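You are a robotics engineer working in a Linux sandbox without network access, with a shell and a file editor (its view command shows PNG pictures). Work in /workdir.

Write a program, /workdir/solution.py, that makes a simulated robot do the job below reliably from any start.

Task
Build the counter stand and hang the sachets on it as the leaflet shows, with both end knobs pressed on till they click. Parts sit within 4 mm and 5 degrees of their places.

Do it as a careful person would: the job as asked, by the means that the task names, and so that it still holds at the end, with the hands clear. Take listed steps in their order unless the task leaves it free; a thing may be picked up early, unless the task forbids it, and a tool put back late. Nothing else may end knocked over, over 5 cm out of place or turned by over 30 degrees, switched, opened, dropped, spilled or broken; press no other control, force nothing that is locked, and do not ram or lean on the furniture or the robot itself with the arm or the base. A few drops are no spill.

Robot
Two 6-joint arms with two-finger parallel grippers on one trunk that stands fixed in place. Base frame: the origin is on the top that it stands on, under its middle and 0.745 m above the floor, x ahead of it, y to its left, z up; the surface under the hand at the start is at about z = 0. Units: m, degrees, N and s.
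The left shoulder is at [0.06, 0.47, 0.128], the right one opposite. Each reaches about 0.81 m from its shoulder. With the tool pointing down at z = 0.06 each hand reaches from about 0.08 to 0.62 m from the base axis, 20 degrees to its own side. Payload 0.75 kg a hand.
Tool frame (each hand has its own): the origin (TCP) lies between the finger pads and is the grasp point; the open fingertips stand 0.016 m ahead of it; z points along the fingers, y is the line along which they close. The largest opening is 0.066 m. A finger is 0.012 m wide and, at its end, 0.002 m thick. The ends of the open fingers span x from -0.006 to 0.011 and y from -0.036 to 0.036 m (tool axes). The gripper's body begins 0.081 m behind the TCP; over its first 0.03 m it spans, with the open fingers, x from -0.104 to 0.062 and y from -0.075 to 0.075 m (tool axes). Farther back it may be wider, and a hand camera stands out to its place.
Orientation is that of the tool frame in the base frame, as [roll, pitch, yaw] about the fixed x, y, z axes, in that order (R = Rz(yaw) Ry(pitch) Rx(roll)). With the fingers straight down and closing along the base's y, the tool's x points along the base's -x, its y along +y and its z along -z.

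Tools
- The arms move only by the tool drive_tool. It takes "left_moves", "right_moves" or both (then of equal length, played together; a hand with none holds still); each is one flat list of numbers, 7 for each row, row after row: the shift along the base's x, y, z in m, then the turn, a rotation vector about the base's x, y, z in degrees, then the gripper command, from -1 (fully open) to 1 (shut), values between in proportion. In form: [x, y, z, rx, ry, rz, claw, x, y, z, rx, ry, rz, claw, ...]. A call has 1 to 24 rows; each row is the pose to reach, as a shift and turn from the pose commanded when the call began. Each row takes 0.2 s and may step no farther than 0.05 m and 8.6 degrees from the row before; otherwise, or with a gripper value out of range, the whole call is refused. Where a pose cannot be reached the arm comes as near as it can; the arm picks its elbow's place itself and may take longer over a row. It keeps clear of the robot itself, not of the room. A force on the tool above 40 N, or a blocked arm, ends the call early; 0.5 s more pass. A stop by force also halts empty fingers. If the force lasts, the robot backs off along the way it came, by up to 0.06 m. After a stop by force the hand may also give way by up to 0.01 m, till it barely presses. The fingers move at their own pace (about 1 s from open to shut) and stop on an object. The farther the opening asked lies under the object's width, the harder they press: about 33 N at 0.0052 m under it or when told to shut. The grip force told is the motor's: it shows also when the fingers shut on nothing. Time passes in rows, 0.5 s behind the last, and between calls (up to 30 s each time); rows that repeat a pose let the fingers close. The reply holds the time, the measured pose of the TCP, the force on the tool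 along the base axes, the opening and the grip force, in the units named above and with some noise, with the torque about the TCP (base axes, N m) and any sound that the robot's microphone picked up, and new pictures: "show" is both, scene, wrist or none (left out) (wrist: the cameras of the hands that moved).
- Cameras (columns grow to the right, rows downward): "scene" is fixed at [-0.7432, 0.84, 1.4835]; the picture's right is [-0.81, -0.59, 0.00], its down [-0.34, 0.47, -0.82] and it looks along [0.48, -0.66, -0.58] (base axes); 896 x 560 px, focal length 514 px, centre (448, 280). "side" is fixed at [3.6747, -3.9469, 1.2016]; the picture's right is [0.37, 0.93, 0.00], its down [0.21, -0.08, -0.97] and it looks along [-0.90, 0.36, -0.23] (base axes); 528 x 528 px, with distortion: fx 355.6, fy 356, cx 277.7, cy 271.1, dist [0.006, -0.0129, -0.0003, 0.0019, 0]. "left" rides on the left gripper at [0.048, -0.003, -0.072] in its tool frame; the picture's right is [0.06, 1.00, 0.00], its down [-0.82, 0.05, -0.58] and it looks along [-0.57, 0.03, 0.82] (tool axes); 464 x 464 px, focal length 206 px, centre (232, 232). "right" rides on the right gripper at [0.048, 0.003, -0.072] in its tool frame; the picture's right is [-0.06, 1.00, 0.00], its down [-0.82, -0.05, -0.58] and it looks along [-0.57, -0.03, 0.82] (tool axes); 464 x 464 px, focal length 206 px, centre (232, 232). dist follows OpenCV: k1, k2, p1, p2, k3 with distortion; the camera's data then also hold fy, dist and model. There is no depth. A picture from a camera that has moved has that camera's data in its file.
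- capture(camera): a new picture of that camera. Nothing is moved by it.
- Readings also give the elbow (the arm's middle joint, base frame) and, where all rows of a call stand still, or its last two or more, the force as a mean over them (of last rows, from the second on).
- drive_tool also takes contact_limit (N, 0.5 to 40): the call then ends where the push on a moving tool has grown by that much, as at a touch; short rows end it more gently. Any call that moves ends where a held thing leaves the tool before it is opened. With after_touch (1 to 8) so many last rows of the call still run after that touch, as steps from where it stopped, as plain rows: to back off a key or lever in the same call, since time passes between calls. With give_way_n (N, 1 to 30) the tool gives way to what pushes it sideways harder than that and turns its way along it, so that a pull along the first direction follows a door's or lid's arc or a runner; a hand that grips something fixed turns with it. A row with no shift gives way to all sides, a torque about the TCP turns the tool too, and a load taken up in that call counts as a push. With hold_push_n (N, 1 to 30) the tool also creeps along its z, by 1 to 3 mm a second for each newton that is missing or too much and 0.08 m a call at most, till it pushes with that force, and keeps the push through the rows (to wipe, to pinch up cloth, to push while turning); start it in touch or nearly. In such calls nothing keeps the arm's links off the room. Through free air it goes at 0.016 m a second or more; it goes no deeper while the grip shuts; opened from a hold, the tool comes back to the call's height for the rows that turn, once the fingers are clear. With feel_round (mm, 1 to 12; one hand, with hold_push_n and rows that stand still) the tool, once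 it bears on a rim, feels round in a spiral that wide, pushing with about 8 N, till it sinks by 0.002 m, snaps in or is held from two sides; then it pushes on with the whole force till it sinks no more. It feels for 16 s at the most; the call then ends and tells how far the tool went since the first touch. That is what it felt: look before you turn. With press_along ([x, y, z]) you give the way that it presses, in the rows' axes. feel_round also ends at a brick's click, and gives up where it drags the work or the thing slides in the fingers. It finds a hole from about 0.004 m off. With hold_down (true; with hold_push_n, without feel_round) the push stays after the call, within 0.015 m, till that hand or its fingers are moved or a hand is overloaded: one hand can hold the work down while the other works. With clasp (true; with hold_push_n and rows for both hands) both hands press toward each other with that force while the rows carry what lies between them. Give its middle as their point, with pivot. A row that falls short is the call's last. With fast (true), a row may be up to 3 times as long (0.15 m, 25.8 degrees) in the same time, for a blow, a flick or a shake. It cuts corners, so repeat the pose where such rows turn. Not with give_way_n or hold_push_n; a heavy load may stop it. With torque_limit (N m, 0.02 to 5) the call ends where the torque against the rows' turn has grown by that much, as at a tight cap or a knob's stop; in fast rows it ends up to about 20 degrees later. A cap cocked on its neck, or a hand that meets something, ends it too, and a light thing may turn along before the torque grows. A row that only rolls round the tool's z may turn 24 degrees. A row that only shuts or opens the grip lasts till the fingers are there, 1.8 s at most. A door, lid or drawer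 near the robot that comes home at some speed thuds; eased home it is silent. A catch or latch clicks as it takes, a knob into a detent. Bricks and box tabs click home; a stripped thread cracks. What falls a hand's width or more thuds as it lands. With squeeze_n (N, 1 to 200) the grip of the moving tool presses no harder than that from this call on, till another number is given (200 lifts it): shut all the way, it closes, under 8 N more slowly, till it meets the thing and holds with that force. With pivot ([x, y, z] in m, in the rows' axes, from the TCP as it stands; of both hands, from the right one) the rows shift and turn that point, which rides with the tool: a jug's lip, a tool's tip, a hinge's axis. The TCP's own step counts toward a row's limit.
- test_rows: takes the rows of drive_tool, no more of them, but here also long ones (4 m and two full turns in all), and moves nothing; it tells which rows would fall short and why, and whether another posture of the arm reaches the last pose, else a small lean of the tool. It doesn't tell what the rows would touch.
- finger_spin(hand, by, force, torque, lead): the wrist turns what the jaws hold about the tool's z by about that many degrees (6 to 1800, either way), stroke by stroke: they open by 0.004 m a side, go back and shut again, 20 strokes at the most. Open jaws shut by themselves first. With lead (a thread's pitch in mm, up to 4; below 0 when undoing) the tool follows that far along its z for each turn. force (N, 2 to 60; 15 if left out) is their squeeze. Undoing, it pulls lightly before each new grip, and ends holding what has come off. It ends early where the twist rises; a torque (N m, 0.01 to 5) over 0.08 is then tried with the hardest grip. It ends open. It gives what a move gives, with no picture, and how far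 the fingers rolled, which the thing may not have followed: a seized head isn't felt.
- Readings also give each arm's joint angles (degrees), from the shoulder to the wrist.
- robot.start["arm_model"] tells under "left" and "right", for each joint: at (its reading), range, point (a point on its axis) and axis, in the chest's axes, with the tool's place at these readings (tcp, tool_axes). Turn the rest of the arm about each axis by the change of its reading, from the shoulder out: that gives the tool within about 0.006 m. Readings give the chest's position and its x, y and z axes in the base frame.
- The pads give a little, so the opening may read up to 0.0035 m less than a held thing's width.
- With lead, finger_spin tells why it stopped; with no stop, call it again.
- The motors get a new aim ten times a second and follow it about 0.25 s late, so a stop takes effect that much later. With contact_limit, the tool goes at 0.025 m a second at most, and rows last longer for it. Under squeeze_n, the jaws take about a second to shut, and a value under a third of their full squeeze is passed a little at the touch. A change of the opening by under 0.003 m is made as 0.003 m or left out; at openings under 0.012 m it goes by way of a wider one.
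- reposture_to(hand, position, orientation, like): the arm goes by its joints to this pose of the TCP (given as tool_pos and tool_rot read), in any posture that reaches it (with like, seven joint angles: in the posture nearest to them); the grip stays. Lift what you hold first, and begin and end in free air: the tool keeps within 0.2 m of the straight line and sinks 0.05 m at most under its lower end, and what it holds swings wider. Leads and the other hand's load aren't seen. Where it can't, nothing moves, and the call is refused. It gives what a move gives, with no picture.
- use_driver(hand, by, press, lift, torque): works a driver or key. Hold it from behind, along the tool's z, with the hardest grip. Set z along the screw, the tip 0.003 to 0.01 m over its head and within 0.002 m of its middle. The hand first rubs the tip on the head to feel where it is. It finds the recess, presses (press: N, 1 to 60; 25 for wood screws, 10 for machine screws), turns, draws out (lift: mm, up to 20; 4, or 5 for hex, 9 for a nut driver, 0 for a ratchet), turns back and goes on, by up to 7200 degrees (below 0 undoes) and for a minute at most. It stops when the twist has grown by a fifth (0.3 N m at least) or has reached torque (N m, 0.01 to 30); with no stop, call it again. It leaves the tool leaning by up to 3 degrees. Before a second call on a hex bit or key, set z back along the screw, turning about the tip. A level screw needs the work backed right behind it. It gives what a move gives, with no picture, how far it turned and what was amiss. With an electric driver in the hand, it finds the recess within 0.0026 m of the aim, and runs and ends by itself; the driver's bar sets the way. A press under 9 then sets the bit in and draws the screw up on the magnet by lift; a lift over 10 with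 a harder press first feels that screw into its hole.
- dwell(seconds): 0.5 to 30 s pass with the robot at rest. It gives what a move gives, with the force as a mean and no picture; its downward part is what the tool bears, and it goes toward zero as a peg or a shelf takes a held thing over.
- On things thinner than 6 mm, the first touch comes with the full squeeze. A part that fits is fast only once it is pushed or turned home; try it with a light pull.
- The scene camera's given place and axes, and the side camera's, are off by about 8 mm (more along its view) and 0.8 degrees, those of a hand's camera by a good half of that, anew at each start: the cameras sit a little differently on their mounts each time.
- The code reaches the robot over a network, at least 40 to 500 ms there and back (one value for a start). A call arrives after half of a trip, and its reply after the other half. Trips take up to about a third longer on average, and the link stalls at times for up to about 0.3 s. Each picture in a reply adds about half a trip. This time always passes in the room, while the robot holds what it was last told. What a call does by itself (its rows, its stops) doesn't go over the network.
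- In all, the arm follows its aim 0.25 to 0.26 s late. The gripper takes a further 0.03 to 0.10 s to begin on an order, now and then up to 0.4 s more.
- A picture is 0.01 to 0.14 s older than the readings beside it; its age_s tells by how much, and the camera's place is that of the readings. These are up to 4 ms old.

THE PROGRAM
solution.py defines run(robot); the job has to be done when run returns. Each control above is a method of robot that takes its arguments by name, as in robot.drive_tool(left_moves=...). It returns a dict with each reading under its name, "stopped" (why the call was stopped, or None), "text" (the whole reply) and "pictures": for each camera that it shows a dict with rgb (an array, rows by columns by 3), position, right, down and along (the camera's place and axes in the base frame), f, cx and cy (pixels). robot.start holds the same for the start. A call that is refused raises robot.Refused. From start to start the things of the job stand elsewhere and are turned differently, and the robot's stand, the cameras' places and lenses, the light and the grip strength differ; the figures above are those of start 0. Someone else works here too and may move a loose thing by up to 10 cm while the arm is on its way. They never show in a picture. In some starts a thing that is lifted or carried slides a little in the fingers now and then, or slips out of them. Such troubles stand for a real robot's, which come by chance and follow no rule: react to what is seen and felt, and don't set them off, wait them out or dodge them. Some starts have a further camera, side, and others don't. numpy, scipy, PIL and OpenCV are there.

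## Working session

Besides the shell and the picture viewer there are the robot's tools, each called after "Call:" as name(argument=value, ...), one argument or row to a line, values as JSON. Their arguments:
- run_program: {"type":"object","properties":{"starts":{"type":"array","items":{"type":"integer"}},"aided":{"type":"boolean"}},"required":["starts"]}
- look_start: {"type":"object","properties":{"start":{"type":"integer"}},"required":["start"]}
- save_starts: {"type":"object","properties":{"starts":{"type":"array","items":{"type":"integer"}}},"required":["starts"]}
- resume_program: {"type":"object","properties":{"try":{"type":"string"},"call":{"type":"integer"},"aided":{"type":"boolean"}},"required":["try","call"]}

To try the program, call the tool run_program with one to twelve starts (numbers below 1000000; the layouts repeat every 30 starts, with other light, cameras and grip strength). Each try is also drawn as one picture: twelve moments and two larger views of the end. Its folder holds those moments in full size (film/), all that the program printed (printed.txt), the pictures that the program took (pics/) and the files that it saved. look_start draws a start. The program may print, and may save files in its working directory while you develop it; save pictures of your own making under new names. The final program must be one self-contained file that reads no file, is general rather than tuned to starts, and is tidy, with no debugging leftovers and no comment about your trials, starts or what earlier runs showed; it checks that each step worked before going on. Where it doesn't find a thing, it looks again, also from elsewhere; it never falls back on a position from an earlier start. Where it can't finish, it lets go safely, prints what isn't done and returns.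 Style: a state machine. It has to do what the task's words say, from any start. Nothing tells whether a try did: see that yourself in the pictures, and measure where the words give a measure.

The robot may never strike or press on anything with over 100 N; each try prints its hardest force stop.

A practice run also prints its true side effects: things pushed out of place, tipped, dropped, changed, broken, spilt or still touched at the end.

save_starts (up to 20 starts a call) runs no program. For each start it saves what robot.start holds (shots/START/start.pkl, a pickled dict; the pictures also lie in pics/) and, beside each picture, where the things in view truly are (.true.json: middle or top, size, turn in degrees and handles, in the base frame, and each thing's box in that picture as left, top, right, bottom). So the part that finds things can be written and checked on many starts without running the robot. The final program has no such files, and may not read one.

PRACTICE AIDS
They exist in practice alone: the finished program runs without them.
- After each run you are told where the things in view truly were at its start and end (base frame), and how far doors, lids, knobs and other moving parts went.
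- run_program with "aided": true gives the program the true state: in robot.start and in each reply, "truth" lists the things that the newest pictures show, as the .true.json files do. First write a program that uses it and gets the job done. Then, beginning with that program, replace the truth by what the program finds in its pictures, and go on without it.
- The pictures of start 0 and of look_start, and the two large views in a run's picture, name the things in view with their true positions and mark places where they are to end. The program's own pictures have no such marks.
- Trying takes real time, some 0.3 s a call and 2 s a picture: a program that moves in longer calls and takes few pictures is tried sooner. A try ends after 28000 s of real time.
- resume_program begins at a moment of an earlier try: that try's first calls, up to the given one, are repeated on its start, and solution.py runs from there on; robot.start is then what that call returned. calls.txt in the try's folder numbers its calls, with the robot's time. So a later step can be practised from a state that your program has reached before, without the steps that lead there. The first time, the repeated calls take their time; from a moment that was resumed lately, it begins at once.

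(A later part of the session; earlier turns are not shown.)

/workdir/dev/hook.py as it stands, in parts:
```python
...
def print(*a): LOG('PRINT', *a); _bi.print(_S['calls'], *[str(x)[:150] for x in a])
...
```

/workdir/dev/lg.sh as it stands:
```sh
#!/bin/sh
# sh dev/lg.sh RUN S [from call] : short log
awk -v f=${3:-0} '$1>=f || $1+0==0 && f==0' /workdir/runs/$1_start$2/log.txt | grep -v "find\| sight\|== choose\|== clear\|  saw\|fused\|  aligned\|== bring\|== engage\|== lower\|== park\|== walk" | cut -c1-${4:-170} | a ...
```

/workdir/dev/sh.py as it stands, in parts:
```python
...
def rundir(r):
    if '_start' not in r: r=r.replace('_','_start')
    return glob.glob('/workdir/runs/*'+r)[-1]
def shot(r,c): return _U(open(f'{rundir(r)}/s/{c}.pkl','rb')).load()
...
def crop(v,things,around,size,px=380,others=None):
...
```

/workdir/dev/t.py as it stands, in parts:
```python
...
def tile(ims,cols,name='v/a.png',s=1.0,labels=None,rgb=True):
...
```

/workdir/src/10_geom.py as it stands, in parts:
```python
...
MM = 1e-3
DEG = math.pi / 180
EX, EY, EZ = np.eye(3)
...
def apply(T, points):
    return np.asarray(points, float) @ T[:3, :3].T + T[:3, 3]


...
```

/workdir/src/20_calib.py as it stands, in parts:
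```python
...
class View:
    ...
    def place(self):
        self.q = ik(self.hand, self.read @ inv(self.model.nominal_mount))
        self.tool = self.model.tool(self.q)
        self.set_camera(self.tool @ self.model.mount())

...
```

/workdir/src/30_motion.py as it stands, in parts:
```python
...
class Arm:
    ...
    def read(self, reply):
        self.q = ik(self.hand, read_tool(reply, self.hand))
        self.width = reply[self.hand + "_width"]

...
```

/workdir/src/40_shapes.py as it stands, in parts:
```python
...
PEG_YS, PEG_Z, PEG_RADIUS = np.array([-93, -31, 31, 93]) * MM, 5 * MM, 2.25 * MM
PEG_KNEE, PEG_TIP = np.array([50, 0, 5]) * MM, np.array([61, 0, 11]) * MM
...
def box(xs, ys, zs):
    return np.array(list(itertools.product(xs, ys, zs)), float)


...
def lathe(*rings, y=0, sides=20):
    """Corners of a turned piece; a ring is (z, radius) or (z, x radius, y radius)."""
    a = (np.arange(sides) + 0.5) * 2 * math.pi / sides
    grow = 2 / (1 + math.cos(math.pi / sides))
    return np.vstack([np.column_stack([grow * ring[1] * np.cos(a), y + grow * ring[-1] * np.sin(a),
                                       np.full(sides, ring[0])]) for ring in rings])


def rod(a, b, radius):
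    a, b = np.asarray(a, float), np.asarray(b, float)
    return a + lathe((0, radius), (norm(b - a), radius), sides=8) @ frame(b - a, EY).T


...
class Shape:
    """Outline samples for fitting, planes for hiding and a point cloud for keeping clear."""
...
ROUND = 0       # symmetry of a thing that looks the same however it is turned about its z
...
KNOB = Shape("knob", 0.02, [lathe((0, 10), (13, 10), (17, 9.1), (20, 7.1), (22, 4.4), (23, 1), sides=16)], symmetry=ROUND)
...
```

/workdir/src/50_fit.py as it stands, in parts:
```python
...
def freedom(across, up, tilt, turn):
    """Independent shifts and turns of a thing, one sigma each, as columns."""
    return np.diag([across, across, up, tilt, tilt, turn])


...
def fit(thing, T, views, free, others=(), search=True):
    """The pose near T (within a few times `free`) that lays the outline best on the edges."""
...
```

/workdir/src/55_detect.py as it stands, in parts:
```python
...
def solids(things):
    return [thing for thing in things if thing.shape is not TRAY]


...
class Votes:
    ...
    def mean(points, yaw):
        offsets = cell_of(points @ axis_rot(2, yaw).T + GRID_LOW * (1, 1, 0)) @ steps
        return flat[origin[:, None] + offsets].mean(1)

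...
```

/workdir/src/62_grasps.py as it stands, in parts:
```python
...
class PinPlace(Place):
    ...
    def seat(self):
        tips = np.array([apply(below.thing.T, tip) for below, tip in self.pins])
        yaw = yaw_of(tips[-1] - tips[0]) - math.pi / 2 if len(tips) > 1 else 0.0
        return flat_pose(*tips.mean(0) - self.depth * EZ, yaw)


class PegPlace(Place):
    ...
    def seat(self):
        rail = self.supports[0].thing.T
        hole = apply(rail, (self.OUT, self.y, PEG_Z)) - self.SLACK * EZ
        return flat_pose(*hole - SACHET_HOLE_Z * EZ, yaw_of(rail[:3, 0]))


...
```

View /workdir/v/a.png

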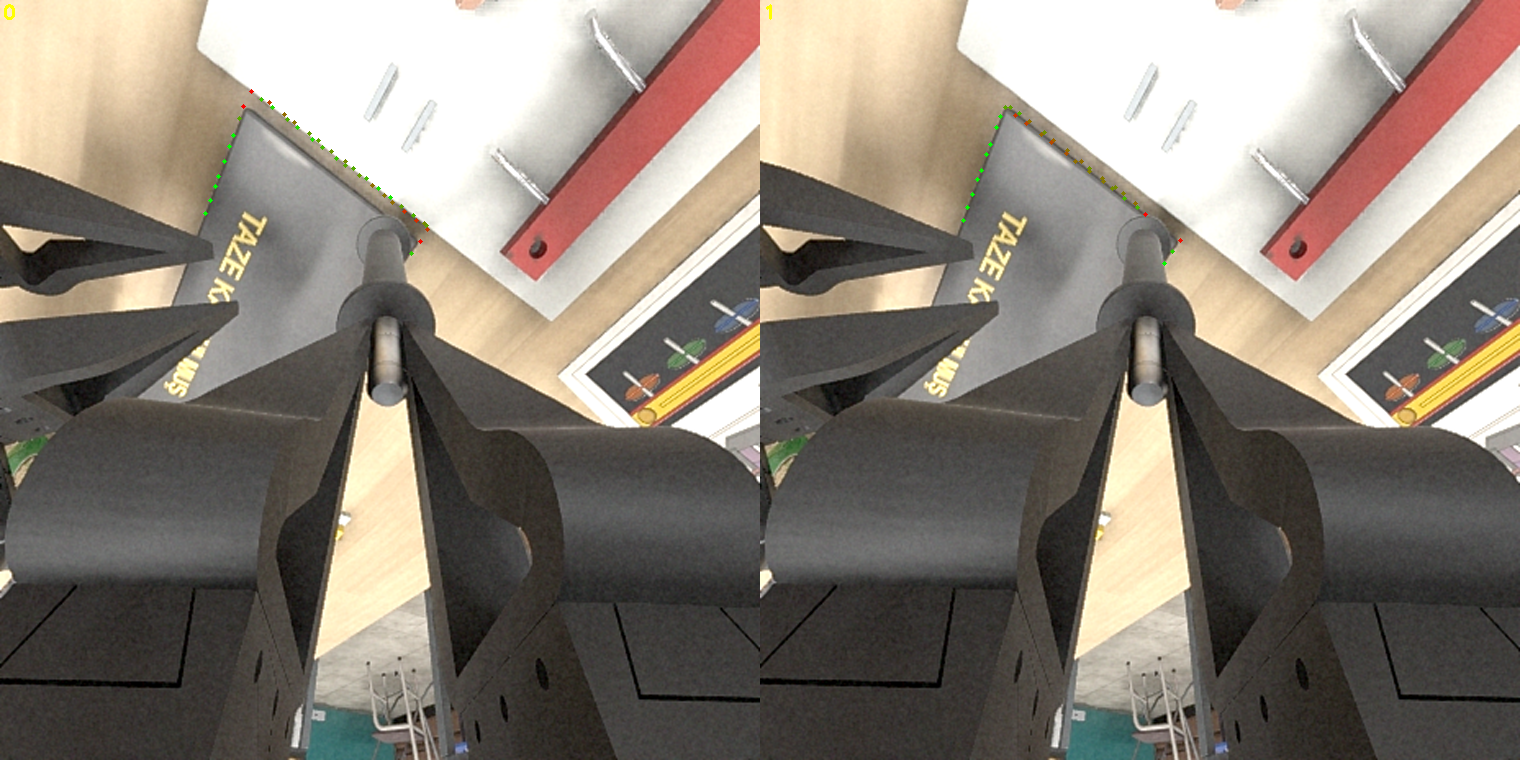

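```bash
cd /workdir && sh dev/lg.sh 023 17 370 | head -12 | cut -c1-400;  sh dev/lg.sh 023 19 355 | head -12 | cut -c1-400; sh dev/lg.sh 023 19 760 | grep -v "push 1\|push 21" | cut -c1-300 | head -50; sh dev/lg.sh 023 24 290 | cut -c1-300
```

```text
 p [0.6 0.8 -0.0] 0.27; p [-0.8 1.6 0.5] 0.41; p [0.0 0.1 -0.7] 0.18; 389 entry [-0.3 -0.4 -0.5] 0.18; 392 entry [-0.4 -0.1 0.1] 0.04; 395 home [0.1 0.9 3.9] 0.53; 398 home [1.0 1.9 4.5] 0.51; 401 home [0.7 2.0 4.6] 0.49;
401 625 == release 405 left [0.1 -0.0 3.6] 0.53;
407 629 PRINT Trouble: the chrome post does not sit in its place
407 629 == recover
407 629 == pick right chrome post step 5, chrome post lean 15 cost 0.10 413 grip 9.00 9.00 [0.3 -0.6 0.7]; p [0.7 1.2 0.5] 0.05; p [0.4 2.5 1.6] 0.48; p [0.6 0.3 1.1] 0.30; 433 entry [-0.3 -0.3 1.2] 0.12; 436 entry [-0.2 0.2 1.1] 0.17; 439 home [-0.3 0.4 1.3] 0.34;
439 659 == release 443 left [0.1 0.2 1.2] 0.51;
443 663 == pick right yellow header [168.0 -272.0] lean 0 cost 0.58 449 grip 3.20 3.00 [0.1 -0.4 0.5];
456 686 parked at [167.7 -272.3 -2.0]
459 690 == pick right red rail step 6, red rail lean 28 cost 0.56 465 grip 29.40 30.00 [0.1 0.2 0.3]; p [-0.2 -0.1 -2.8 0.3 -0.1 -1.7] 0.56; p [-1.1 0.4 0.6 0.3 0.4 -0.5] 0.32; p [-0.6 -0.8 0.0 -0.6 -0.8 0.5] 0.15; 487 entry [-1.4 0.1 -1.1 -1.4 0.1 -0.7] 0.44; 490 entry [-1.0 -0.2 -0.7 -0.5 -0.2 -0.5] 0.26; 493 home [-1.3 -0.4 1.1 0.1 -0.4 -0.1] 0.31;
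493 732 == release 497 left [-1.8 0.6 -0.2 -0.5 0.6 -0.8] 0.75;
497 736 == pick left orange sachet [108.0 -96.0] lean 12 cost 3.90 504 grip 1.90 3.00 [0.4 -0.3 0.9];
512 772 parked at [107.0 -95.8 -1.1]
 p [1.9 2.6 1.8] 0.17; p [1.7 1.5 1.3] 0.33; p [1.7 -0.1 1.4] 0.31; p [1.0 0.9 -0.3] 0.23; 374 entry [0.8 -0.9 3.2] 0.52; 377 entry [0.6 -0.7 2.0] 0.31; 380 home [1.0 -0.2 3.9] 0.89; 383 home [0.9 -0.6 4.1] 1.00; 386 home [0.9 -1.2 4.4] 1.16;
386 661 == release 390 left [0.4 0.7 3.8] 0.63;
392 665 PRINT Trouble: the chrome post does not sit in its place
392 665 == recover
392 665 == pick left chrome post step 5, chrome post lean 15 cost 0.10 399 grip 9.00 9.00 [0.2 -0.9 0.1]; p [1.1 -0.2 -0.3] 0.18; p [1.2 -0.5 -0.2] 0.23; p [1.5 -1.0 1.0] 0.37; p [-0.6 0.6 -0.6] 0.19; 422 entry [0.0 0.6 1.5] 0.31; 425 entry [0.6 0.7 0.5] 0.03; 428 home [0.7 0.5 3.2] 0.14; 431 home [0.8 -0.6 3.6] 0.43; 434 home [1.0 -1.0 3.6] 0.53;
434 706 == release 438 left [0.8 0.4 3.0] 0.64;
438 710 == pick right chrome post step 5, chrome post lean 15 cost 0.10 444 grip 8.60 9.00 [0.7 -0.7 -0.1]; p [0.5 0.8 0.3] 0.24; 458 entry [-0.6 0.1 0.6] 0.24; 461 entry [-0.2 -0.8 1.4] 0.23; 464 home [0.3 0.7 4.0] 0.49; 467 home [0.6 1.1 4.0] 0.48; 470 home [1.0 1.8 4.4] 0.83;
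470 746 == release 474 left [0.3 -0.1 3.2] 0.61;
476 750 == pick right yellow header [136.0 -236.0] lean 0 cost 1.36 482 grip 3.20 3.00 [-0.4 -0.3 0.8];
490 781 parked at [136.2 -234.6 -1.6]
493 786 == pick right red rail step 6, red rail lean 15 cost 0.20 499 grip 29.50 30.00 [-0.7 0.3 -0.2]; p [-1.1 -0.5 -3.0 -0.9 -0.5 -1.8] 0.31; p [-0.6 0.9 -3.7 -0.5 0.9 -2.0] 0.48; p [0.5 1.0 -0.6 0.2 1.0 -0.8] 0.07; p [-1.2 -0.0 0.3 -1.0 -0.0 -0.3] 0.32; 524 entry [-1.4 0.3 -1.2 -0.1 0.3 -1.1] 0.11; 527 entry [-2.0 0.1 -2.1 -0.3 0.1 -1.7] 0.13; 530 home [-0.3 0.0 0.5 -0.1 0.0 0.2] 0.09;
530 827 == release 534 left [-0.3 0.2 -0.5 0.0 0.2 -0.1] 1.01;
 p [0.0 1.1 -0.3] 0.10; p [0.5 0.3 -0.9] 0.15; 774 entry [-0.2 -0.1 3.2] 0.48; 777 home [-0.2 -0.4 8.6] 1.71;
777 1182 == press
781 1191 push 25 [-0.6 -0.0 -6.1]
782 1193 push 29 [-0.2 -0.5 -4.4]
783 1195 push 33 [-0.7 -0.3 -6.2]
784 1198 push 37 [-1.2 -0.8 -6.6]
784 1198 PRINT Trouble: the knob does not click
784 1198 == recover p [-0.7 -1.1 0.5] 0.07; p [-0.6 -0.4 -0.2] 0.16; 801 entry [-1.1 -0.9 6.2] 0.96; p [-0.1 -1.3 -1.0] 0.23; p [-0.6 0.5 -0.2] 0.23; 813 entry [-0.7 -0.2 4.5] 0.78; p [-0.1 -0.8 -0.2] 0.21; 822 entry [0.2 -2.0 5.0] 0.90; p [-0.0 -0.0 -1.4] 0.34; 831 entry [1.3 1.5 5.4] 1.22; p [-0.1
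843 1244 == press
847 1253 push 25 [-0.7 -0.3 0.1]
848 1255 push 29 [-0.9 -0.6 0.1]
849 1257 push 33 [-1.2 -1.3 -0.2]
850 1259 push 37 [-1.6 -0.9 -0.6]
850 1259 PRINT Trouble: the knob does not click
850 1259 == recover
857 1278 parked at [366.8 -108.4 -1.8]
860 1281 == pick right gold knob step 9, gold knob lean 15 cost 0.33 866 grip 18.70 20.00 [0.3 -0.4 0.8]; p [0.1 -1.0 0.3] 0.17; p [0.9 0.1 0.3] 0.47; 884 entry [0.1 0.1 0.7] 0.52; 887 home [0.0 1.0 3.8] 0.70;
887 1315 == press
889 1320 REPLY drive_tool head pan, tilt: [-3.2, 64.3] heard: snap
889 1320 == release 893 left [0.1 1.7 4.7] 0.70;
893 1323 == inspect
896 1328 inspect step 7, purple sachet True [-0.1 0.5 0.6] 3.59
896 1328 inspect step 7, blue sachet True [0.4 -1.4 2.9] 1.34
899 1334 inspect step 7, orange sachet True [1.5 0.7 1.9] 0.70
899 1334 inspect step 7, green sachet True [3.6 -0.4 0.4] 1.67
899 1334 == finish
901 1342 PRINT The stand is built.
901 1342 END real 2323.50 cpu 111.09
 294 grip 1.80 3.00 [-1.2 -0.1 -1.1]; p [-1.1 -3.4 2.1] 0.32; p [-0.4 -2.0 1.1] 0.43; p [-0.5 -1.5 0.9] 0.41; p [-0.0 -0.6 0.5] 0.31; 318 entry [-0.4 -0.4 -1.1] 0.53; 321 home [-0.9 0.4 -0.9] 0.65;
321 506 == release 325 left [-1.1 -0.2 0.1] 1.39;
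325 510 == inspect
328 514 inspect step 4, orange sachet True [0.5 -0.6 0.5] 1.94
328 514 inspect step 4, green sachet True [-0.7 -0.6 1.7] 5.26
328 514 PRINT The green sachet is not in its place any more.
328 514 CRASH Traceback (most recent call last):
 File "solution.py", line 2681, in run
 job = Job(robot); job.run(job.survey)
 ~~~~~~~^^^^^^^^^^^^
 File "solution.py", line 2183, in run
 state = state()
 File "solution.py", line 2655, in g
 return f(self)
 File "solution.py", line 2548, in inspect
 near = sorted(row, key=lambda place: norm(place.thing.middle - SHOULDER[hand]))[:2]
 ~~~~~~^^^^^^^^^^^^^^^^^^^^^^^^^^^^^^^^^^^^^^^^^^^^^^^^^^^^^^^^^^^^^^^^^^
 File "solution.py", line 2548, in <lambda>
 near = sorted(row, key=lambda place: norm(place.thing.middle - SHOULDER[hand]))[:2]
 ^^^^^^^^^^^^^^^^^^
AttributeError: 'NoneType' object has no attribute 'middle'
328 514 END real 827.86 cpu 71.55
```

```bash
cd /workdir && grep -h "push\|snap\|home\|left \[" runs/023_start1/log.txt runs/023_start9/log.txt | grep -v aligned | grep -B3 -A3 "snap" | cut -c1-80 | tr '\n' ';' ; python dev/sh.py 023_17 704 835 844 793 023_19 777 893 -z 0.035 -n
```

```text
662 1100 home [-0.8 -0.3 3.8] 0.70;663 1103 push 10 [-0.6 -0.5 -0.1];664 1106 push 16 [-0.5 -0.6 -0.1];665 1108 REPLY drive_tool heard: snap;665 1108 push 21 [-0.7 -0.5 -1.3];669 1112 left [-0.4 1.4 3.5] 0.67;694 1154 home [-0.3 1.0 2.7] 1.00;695 1157 push 10 [-0.9 -0.2 0.0];696 1160 push 16 [-0.6 -0.1 0.6];697 1162 REPLY drive_tool heard: snap;697 1162 push 21 [-0.2 0.0 -1.2];701 1166 left [-0.5 0.5 2.4] 1.05;225 316 home [-0.3 -0.8 0.4] 0.18;--;773 1062 left [-0.6 -0.6 0.5 -0.1 -0.6 1.5] 0.33;798 1099 home [-0.7 -0.4 2.0] 0.56;799 1102 push 10 [-0.6 0.5 -0.6];800 1104 REPLY drive_tool heard: snap;800 1104 push 16 [-1.2 1.1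 -1.6];804 1108 left [-0.2 -0.1 2.9] 0.67;833 1148 home [-0.4 0.2 1.8] 0.64;834 1150 push 10 [0.4 0.3 0.3];835 1152 REPLY drive_tool heard: snap;835 1152 push 16 [0.7 -0.1 -1.1];839 1156 left [0.7 0.9 3.7] 0.57;
```

View /workdir/v/a.png

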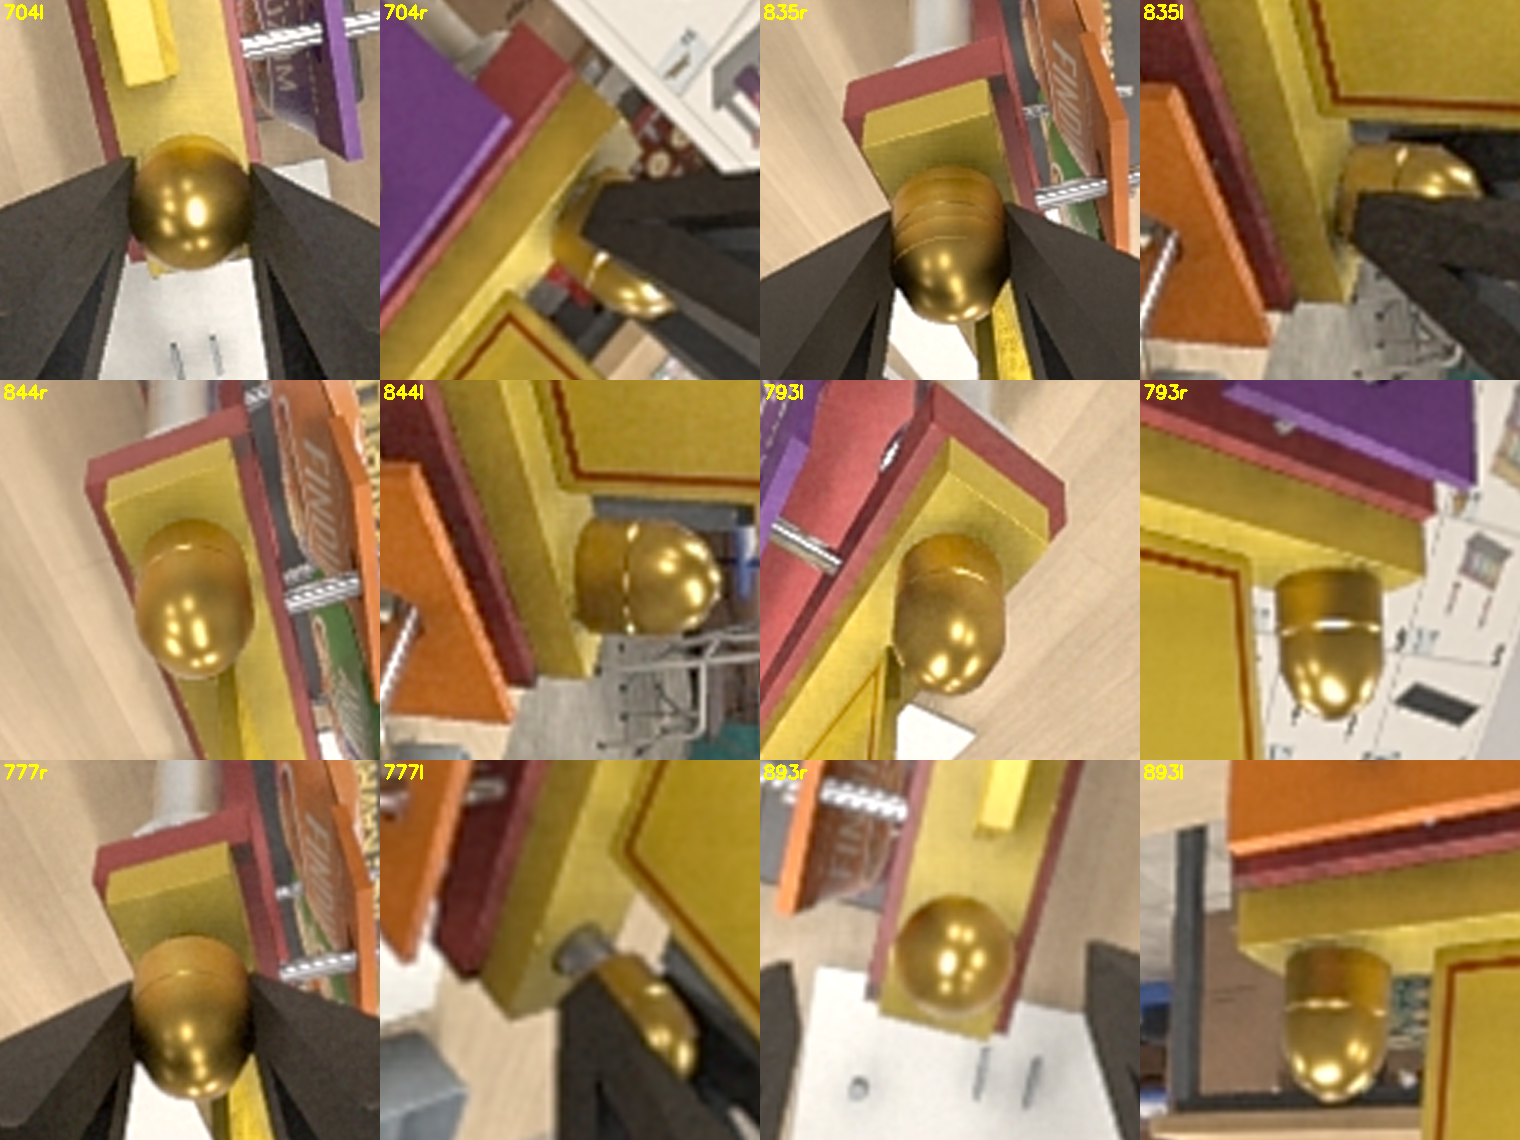

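```bash
cd /workdir && cat > dev/meas.py <<'E'
# score shape variants on saved shots
exec(open('/workdir/dev/sh.py').read().split("if __name__")[0])
import os
def shots(kind,colour=None,runs=('023_1','023_9','023_17','023_19'),tag='left'):
    for r in runs:
        for l in open(rundir(r)+'/log.txt'):
            w=l.split()
            if len(w)>2 and w[2]==tag and os.path.exists(f'{rundir(r)}/s/{w[0]}.pkl'):
                D=shot(r,w[0]); t=D['carry'].thing
                if t.shape.kind==kind and colour in (None,t.colour): yield r,w[0],D,t
def trial(L,shapes,free):
    for name,S in shapes:
        sc=[];dz=[]
        for r,c,D,t in L:
            old=t.shape; t.shape=S
            for v in D['views']:
                f=fit(t,t.T,[v],free,[o for o in solids(D['things']) if not o.lost])
                if f.count>12: sc.append(f.score)
            f=fit(t,t.T,D['views'],free,[o for o in solids(D['things']) if not o.lost])
            dz.append((f.T[2,3]-D['carry'].place.seat()[2,3])/MM)
            t.shape=old
        print(name,'%.3f'%np.mean(sc),len(sc),'dz %.1f +- %.1f'%(np.median(dz),np.std(dz)),flush=True)
E
cat > /tmp/a.py <<'E'
exec(open('/workdir/dev/meas.py').read())
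L=list(shots('knob')); print(len(L))
def knob(r,h,top):
    a=np.radians([0,20,40,58,74,86]); return Shape('knob',.02,[lathe((0,r),*[(h+(top-h)*np.sin(x),r*np.cos(x)) for x in a],sides=16)],symmetry=ROUND)
trial(L,[('old',KNOB)]+[((r,h,top),knob(r,h,top)) for r,h,top in [(10,14,24),(10,12,26),(10,15,26),(10,17,27),(10,14,27),(10,11,27),(10,15,28),(10,18,28),(10,17,30),(9.5,15,26),(10.5,15,26)]],freedom(MM,2*MM,DEG,0))
L=list(shots('rail'))+list(shots('rail',tag='home')); print(len(L))
def rail(h,pz,w=15):
    return Shape("rail", 0.08, [box((-w, w), (-130, 130), (0, h))],[rod(a + (0, y, pz-5), b + (0, y, pz-5), 2.25) for y in PEG_YS / MM for a, b in ((np.array([15, 0, 5]), PEG_KNEE / MM), (PEG_KNEE / MM, PEG_TIP / MM))],[((0, y, z), up * EZ) for y in (-115, 115) for z, up in ((h, 1), (0, -1))])
trial(L,[((h,pz),rail(h,pz)) for h,pz in [(9,4.5),(10,5),(11,5.5),(12,6),(13,6.5)]],freedom(MM,MM,.3*DEG,.3*DEG))
E
python /tmp/a.py
```

```text
8
old 0.493 15 dz 3.6 +- 0.8
(10, 14, 24) 0.490 15 dz 2.7 +- 0.8
(10, 12, 26) 0.497 16 dz 1.1 +- 0.7
(10, 15, 26) 0.480 16 dz 0.8 +- 0.8
(10, 17, 27) 0.505 16 dz -0.3 +- 0.8
(10, 14, 27) 0.485 15 dz 0.0 +- 0.7
(10, 11, 27) 0.504 16 dz 0.1 +- 0.7
(10, 15, 28) 0.486 16 dz -0.9 +- 0.7
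(10, 18, 28) 0.497 16 dz -1.2 +- 0.6
(10, 17, 30) 0.499 16 dz -2.9 +- 0.6
(9.5, 15, 26) 0.503 16 dz 0.9 +- 0.7
(10.5, 15, 26) 0.441 16 dz 0.8 +- 0.9
16
(9, 4.5) 0.678 32 dz 1.1 +- 0.5
(10, 5) 0.715 32 dz 0.4 +- 0.5
(11, 5.5) 0.703 32 dz -0.1 +- 0.5
(12, 6) 0.677 32 dz -1.0 +- 0.5
(13, 6.5) 0.619 32 dz -1.6 +- 0.6
```

```bash
cd /workdir && cat > /tmp/a.py <<'E'
exec(open('/workdir/dev/meas.py').read())
ims=[]
def knob(r,h,top):
    a=np.radians([0,20,40,58,74,86]); return Shape('knob',.02,[lathe((0,r),*[(h+(top-h)*np.sin(x),r*np.cos(x)) for x in a],sides=16)],symmetry=ROUND)
S=knob(9.8,13,27)
for r,c,D,t in list(shots('knob'))[4:8]:
    t.shape=S; O=[o for o in solids(D['things']) if not o.lost]; v=D['views'][1]
    t.T=fit(t,t.T,[v],freedom(MM,2*MM,DEG,0),O).T; ims.append(crop(v,[t],t.middle,.025,others=O))
for r,c,D,t in list(shots('post','chrome'))[4:8]:
    O=[o for o in solids(D['things']) if not o.lost]; v=D['views'][1]
    ims.append(crop(v,O,D['target'],.035))
for r,c,D,t in list(shots('post','chrome'))[4:8]:
    O=[o for o in solids(D['things']) if not o.lost]; v=D['views'][0]
    ims.append(crop(v,O,apply(t.T,(0,0,.115)),.035))
tile(ims,4)
E
python /tmp/a.py
```

```text
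(no output)
```

View /workdir/v/a.png

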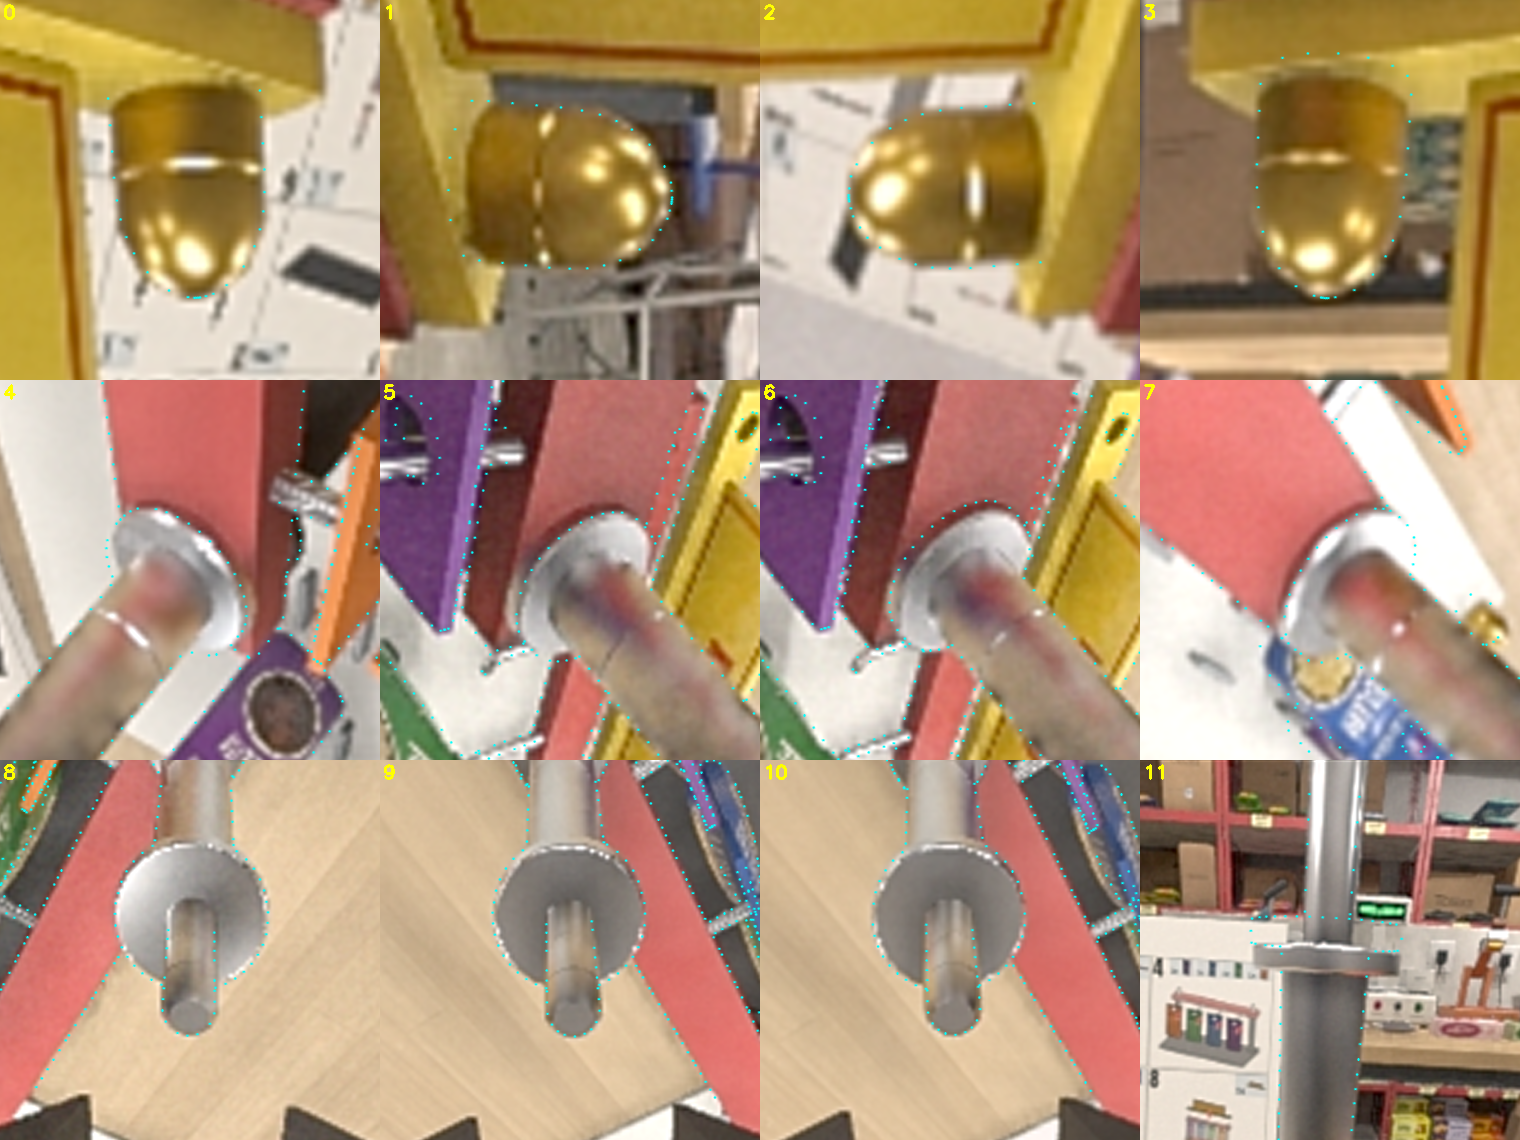

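```bash
cd /workdir && sh dev/lg.sh 023 24 170 | head -12 | cut -c1-330; for s in 1 9 17 19; do echo $s; grep -h "inspect step" runs/023_start$s/log.txt | awk '{printf "%s ", $NF}'; grep -h -A0 " left \[" runs/023_start$s/log.txt | grep -v aligned | awk '{printf "%s ", $NF}'; echo; done; grep -c "" runs/023_start24/log.txt; grep "saw . green" runs/023_start24/log.txt | tail -8
```

```text
 p [-0.2 0.5 -1.7 0.0 0.5 -3.1] 0.36; p [-0.8 0.1 -1.9 -0.9 0.1 -2.2] 0.09; 178 entry [0.8 -0.1 -0.2 1.2 -0.1 -1.7] 0.40; 181 entry [0.6 -0.5 0.4 0.9 -0.5 -0.5] 0.33; 184 home [0.4 -0.9 1.2 0.1 -0.9 1.0] 0.08;
184 328 == release 188 left [0.5 -0.5 0.3 0.5 -0.5 1.1] 0.39;
188 332 == pick left orange sachet step 4, orange sachet lean 0 cost 1.12 197 grip 1.60 3.00 [0.2 0.0 0.3]; p [0.0 1.0 1.2] 0.80; 212 entry [1.0 -0.1 -0.6] 0.50; 215 home [1.3 -1.4 1.0] 0.07; 218 home [-0.3 -1.6 1.5] 0.25;
218 373 == release 222 left [-0.1 0.8 -0.3] 1.41;
222 377 == pick right green sachet step 4, green sachet lean 0 cost 1.18 231 grip 1.60 3.00 [-1.9 0.0 -1.2]; p [-2.1 -0.8 0.6] 0.45; 247 entry [-0.7 -1.0 0.3] 0.20; 250 home [-1.2 -1.4 -0.4] 0.29; 253 home [-1.1 -0.2 1.9] 0.46;
253 422 == release 257 left [-1.0 -0.2 0.8] 2.54;
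257 426 == pick right blue sachet step 4, blue sachet lean 0 cost 1.11 263 grip 1.60 3.00 [-0.7 -0.3 -0.1]; p [-0.9 -0.7 0.4] 0.59; 277 entry [-0.9 0.2 -0.2] 0.47; 280 home [-0.9 -1.9 0.0] 0.83;
280 455 == release 284 left [-1.3 -0.2 1.0] 0.81;
284 459 == pick right purple sachet step 4, purple sachet lean 12 cost 1.37 294 grip 1.80 3.00 [-1.2 -0.1 -1.1]; p [-1.1 -3.4 2.1] 0.32; p [-0.4 -2.0 1.1] 0.43; p [-0.5 -1.5 0.9] 0.41; p [-0.0 -0.6 0.5] 0.31; 318 entry [-0.4 -0.4 -1.1] 0.53; 321 home [-0.9 0.4 -0.9] 0.65;
321 506 == release 325 left [-1.1 -0.2 0.1] 1.39;
325 510 == inspect
328 514 inspect step 4, orange sachet True [0.5 -0.6 0.5] 1.94
1
2.51 1.55 1.67 1.86 3.59 1.33 2.27 1.05 3.72 1.83 2.02 1.42 -- -- -- -- -- -- -- -- 0.23 -- -- -- -- -- -- -- -- -- 0.37 -- -- -- -- -- -- -- -- -- -- 0.41 -- -- -- -- -- -- 0.41 -- -- -- -- -- -- 0.85 -- -- -- -- -- -- -- 1.97 -- -- -- -- -- -- 1.92 -- -- -- -- -- -- -- -- -- -- -- -- -- -- 0.42 -- -- -- -- -- -- -- -- -- 0.92 -- -- -- -- -- -- -- -- 1.09 -- -- -- -- -- -- 1.37 -- -- -- -- -- -- 1.59 -- -- -- -- -- -- -- 2.10 -- -- -- -- -- -- 2.01 -- -- -- -- -- -- -- -- -- -- -- -- 0.44 -- -- -- -- -- -- -- 0.67 -- -- -- -- -- -- 1.05 -- -- 
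9
2.18 2.02 3.47 2.10 2.41 2.96 1.95 2.26 1.41 2.85 1.12 2.10 -- -- -- -- -- -- -- -- -- -- -- -- -- -- -- -- -- -- -- -- -- -- -- -- -- -- -- -- -- -- -- -- -- -- -- -- -- -- -- -- -- -- -- -- -- -- 0.30 -- -- -- -- -- -- 0.18 -- -- -- -- -- -- -- -- 1.04 -- -- -- -- -- -- -- 1.21 -- -- -- -- -- -- -- 0.64 -- -- -- -- -- -- -- -- 1.68 -- -- -- -- -- -- 2.33 -- -- -- -- -- -- -- -- -- -- 0.52 -- -- -- -- -- -- -- -- -- 0.21 -- -- -- -- -- -- -- -- -- -- 0.25 -- -- -- -- -- -- 0.94 -- -- -- -- -- -- 2.69 -- -- -- -- -- -- 0.96 -- -- -- -- -- -- -- 1.39 -- -- -- -- -- -- -- -- -- -- -- -- -- -- -- 0.33 -- -- -- -- -- -- 0.67 -- -- -- -- -- -- -- 0.57 -- -- 
17
3.75 3.72 1.19 3.95 2.09 1.78 1.88 1.69 0.66 1.22 1.64 1.30 -- -- -- -- -- 0.32 -- -- -- -- -- -- 0.27 -- -- -- -- -- -- -- 0.95 -- -- -- -- -- -- 0.91 -- -- -- -- -- -- 1.40 -- -- -- -- -- -- -- 1.22 -- -- -- -- -- -- -- 0.42 -- -- -- -- -- -- -- -- -- -- -- -- -- 0.39 -- -- -- -- -- -- -- -- -- -- -- 0.53 -- -- -- -- -- -- -- -- -- -- 0.51 -- -- -- -- -- -- -- -- -- 0.75 -- -- -- -- -- -- 1.10 -- -- -- -- -- -- 1.42 -- -- -- -- -- -- -- 0.52 -- -- -- -- -- -- 1.38 -- -- -- -- -- -- -- -- -- 0.42 -- -- -- -- -- -- -- -- -- -- -- -- -- -- -- -- -- -- -- -- 1.11 -- -- -- -- -- -- -- 1.26 -- -- 
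19
1.06 0.91 3.06 2.61 3.32 2.38 1.25 0.68 3.59 1.34 0.70 1.67 -- -- -- -- -- -- -- -- 0.24 -- -- -- -- -- -- 0.19 -- -- -- -- -- -- -- -- 0.37 -- -- -- -- -- -- 1.55 -- -- -- -- -- -- 1.60 -- -- -- -- -- -- 0.91 -- -- -- -- -- -- 2.17 -- -- -- -- -- -- -- -- -- -- -- -- -- -- 0.63 -- -- -- -- -- -- -- -- -- -- -- -- -- 0.64 -- -- -- -- -- -- -- -- -- 0.61 -- -- -- -- -- -- -- -- -- -- -- 1.01 -- -- -- -- -- -- 1.26 -- -- -- -- -- -- 2.62 -- -- -- -- -- -- 2.57 -- -- -- -- -- -- 0.37 -- -- -- -- -- -- -- -- -- -- -- 0.92 -- -- -- -- -- -- 0.99 -- -- -- -- -- -- -- -- -- -- -- -- -- -- -- -- -- -- -- -- -- -- -- -- -- -- -- -- -- -- -- -- 0.70 -- -- 
571
250 420   saw l green sachet 0.00 0 [0.1 0.6 1.8] 0.00
250 420   saw r green sachet 0.25 42 [0.3 -0.1 0.0] 0.83
253 422   saw l green sachet 0.00 0 [0.2 1.3 0.3] 0.00
253 422   saw r green sachet 0.33 40 [0.0 -0.1 -0.0] 0.16
257 426   saw r green sachet 0.48 66 [0.2 -0.3 -1.9] 0.81
257 426   saw l green sachet 0.88 42 [0.2 0.5 -1.4] 1.06
327 514   saw l green sachet 0.48 45 [-1.9 -0.3 -0.8] 0.57
328 514   saw l green sachet 0.47 44 [0.2 -0.1 -0.8] 0.30
```

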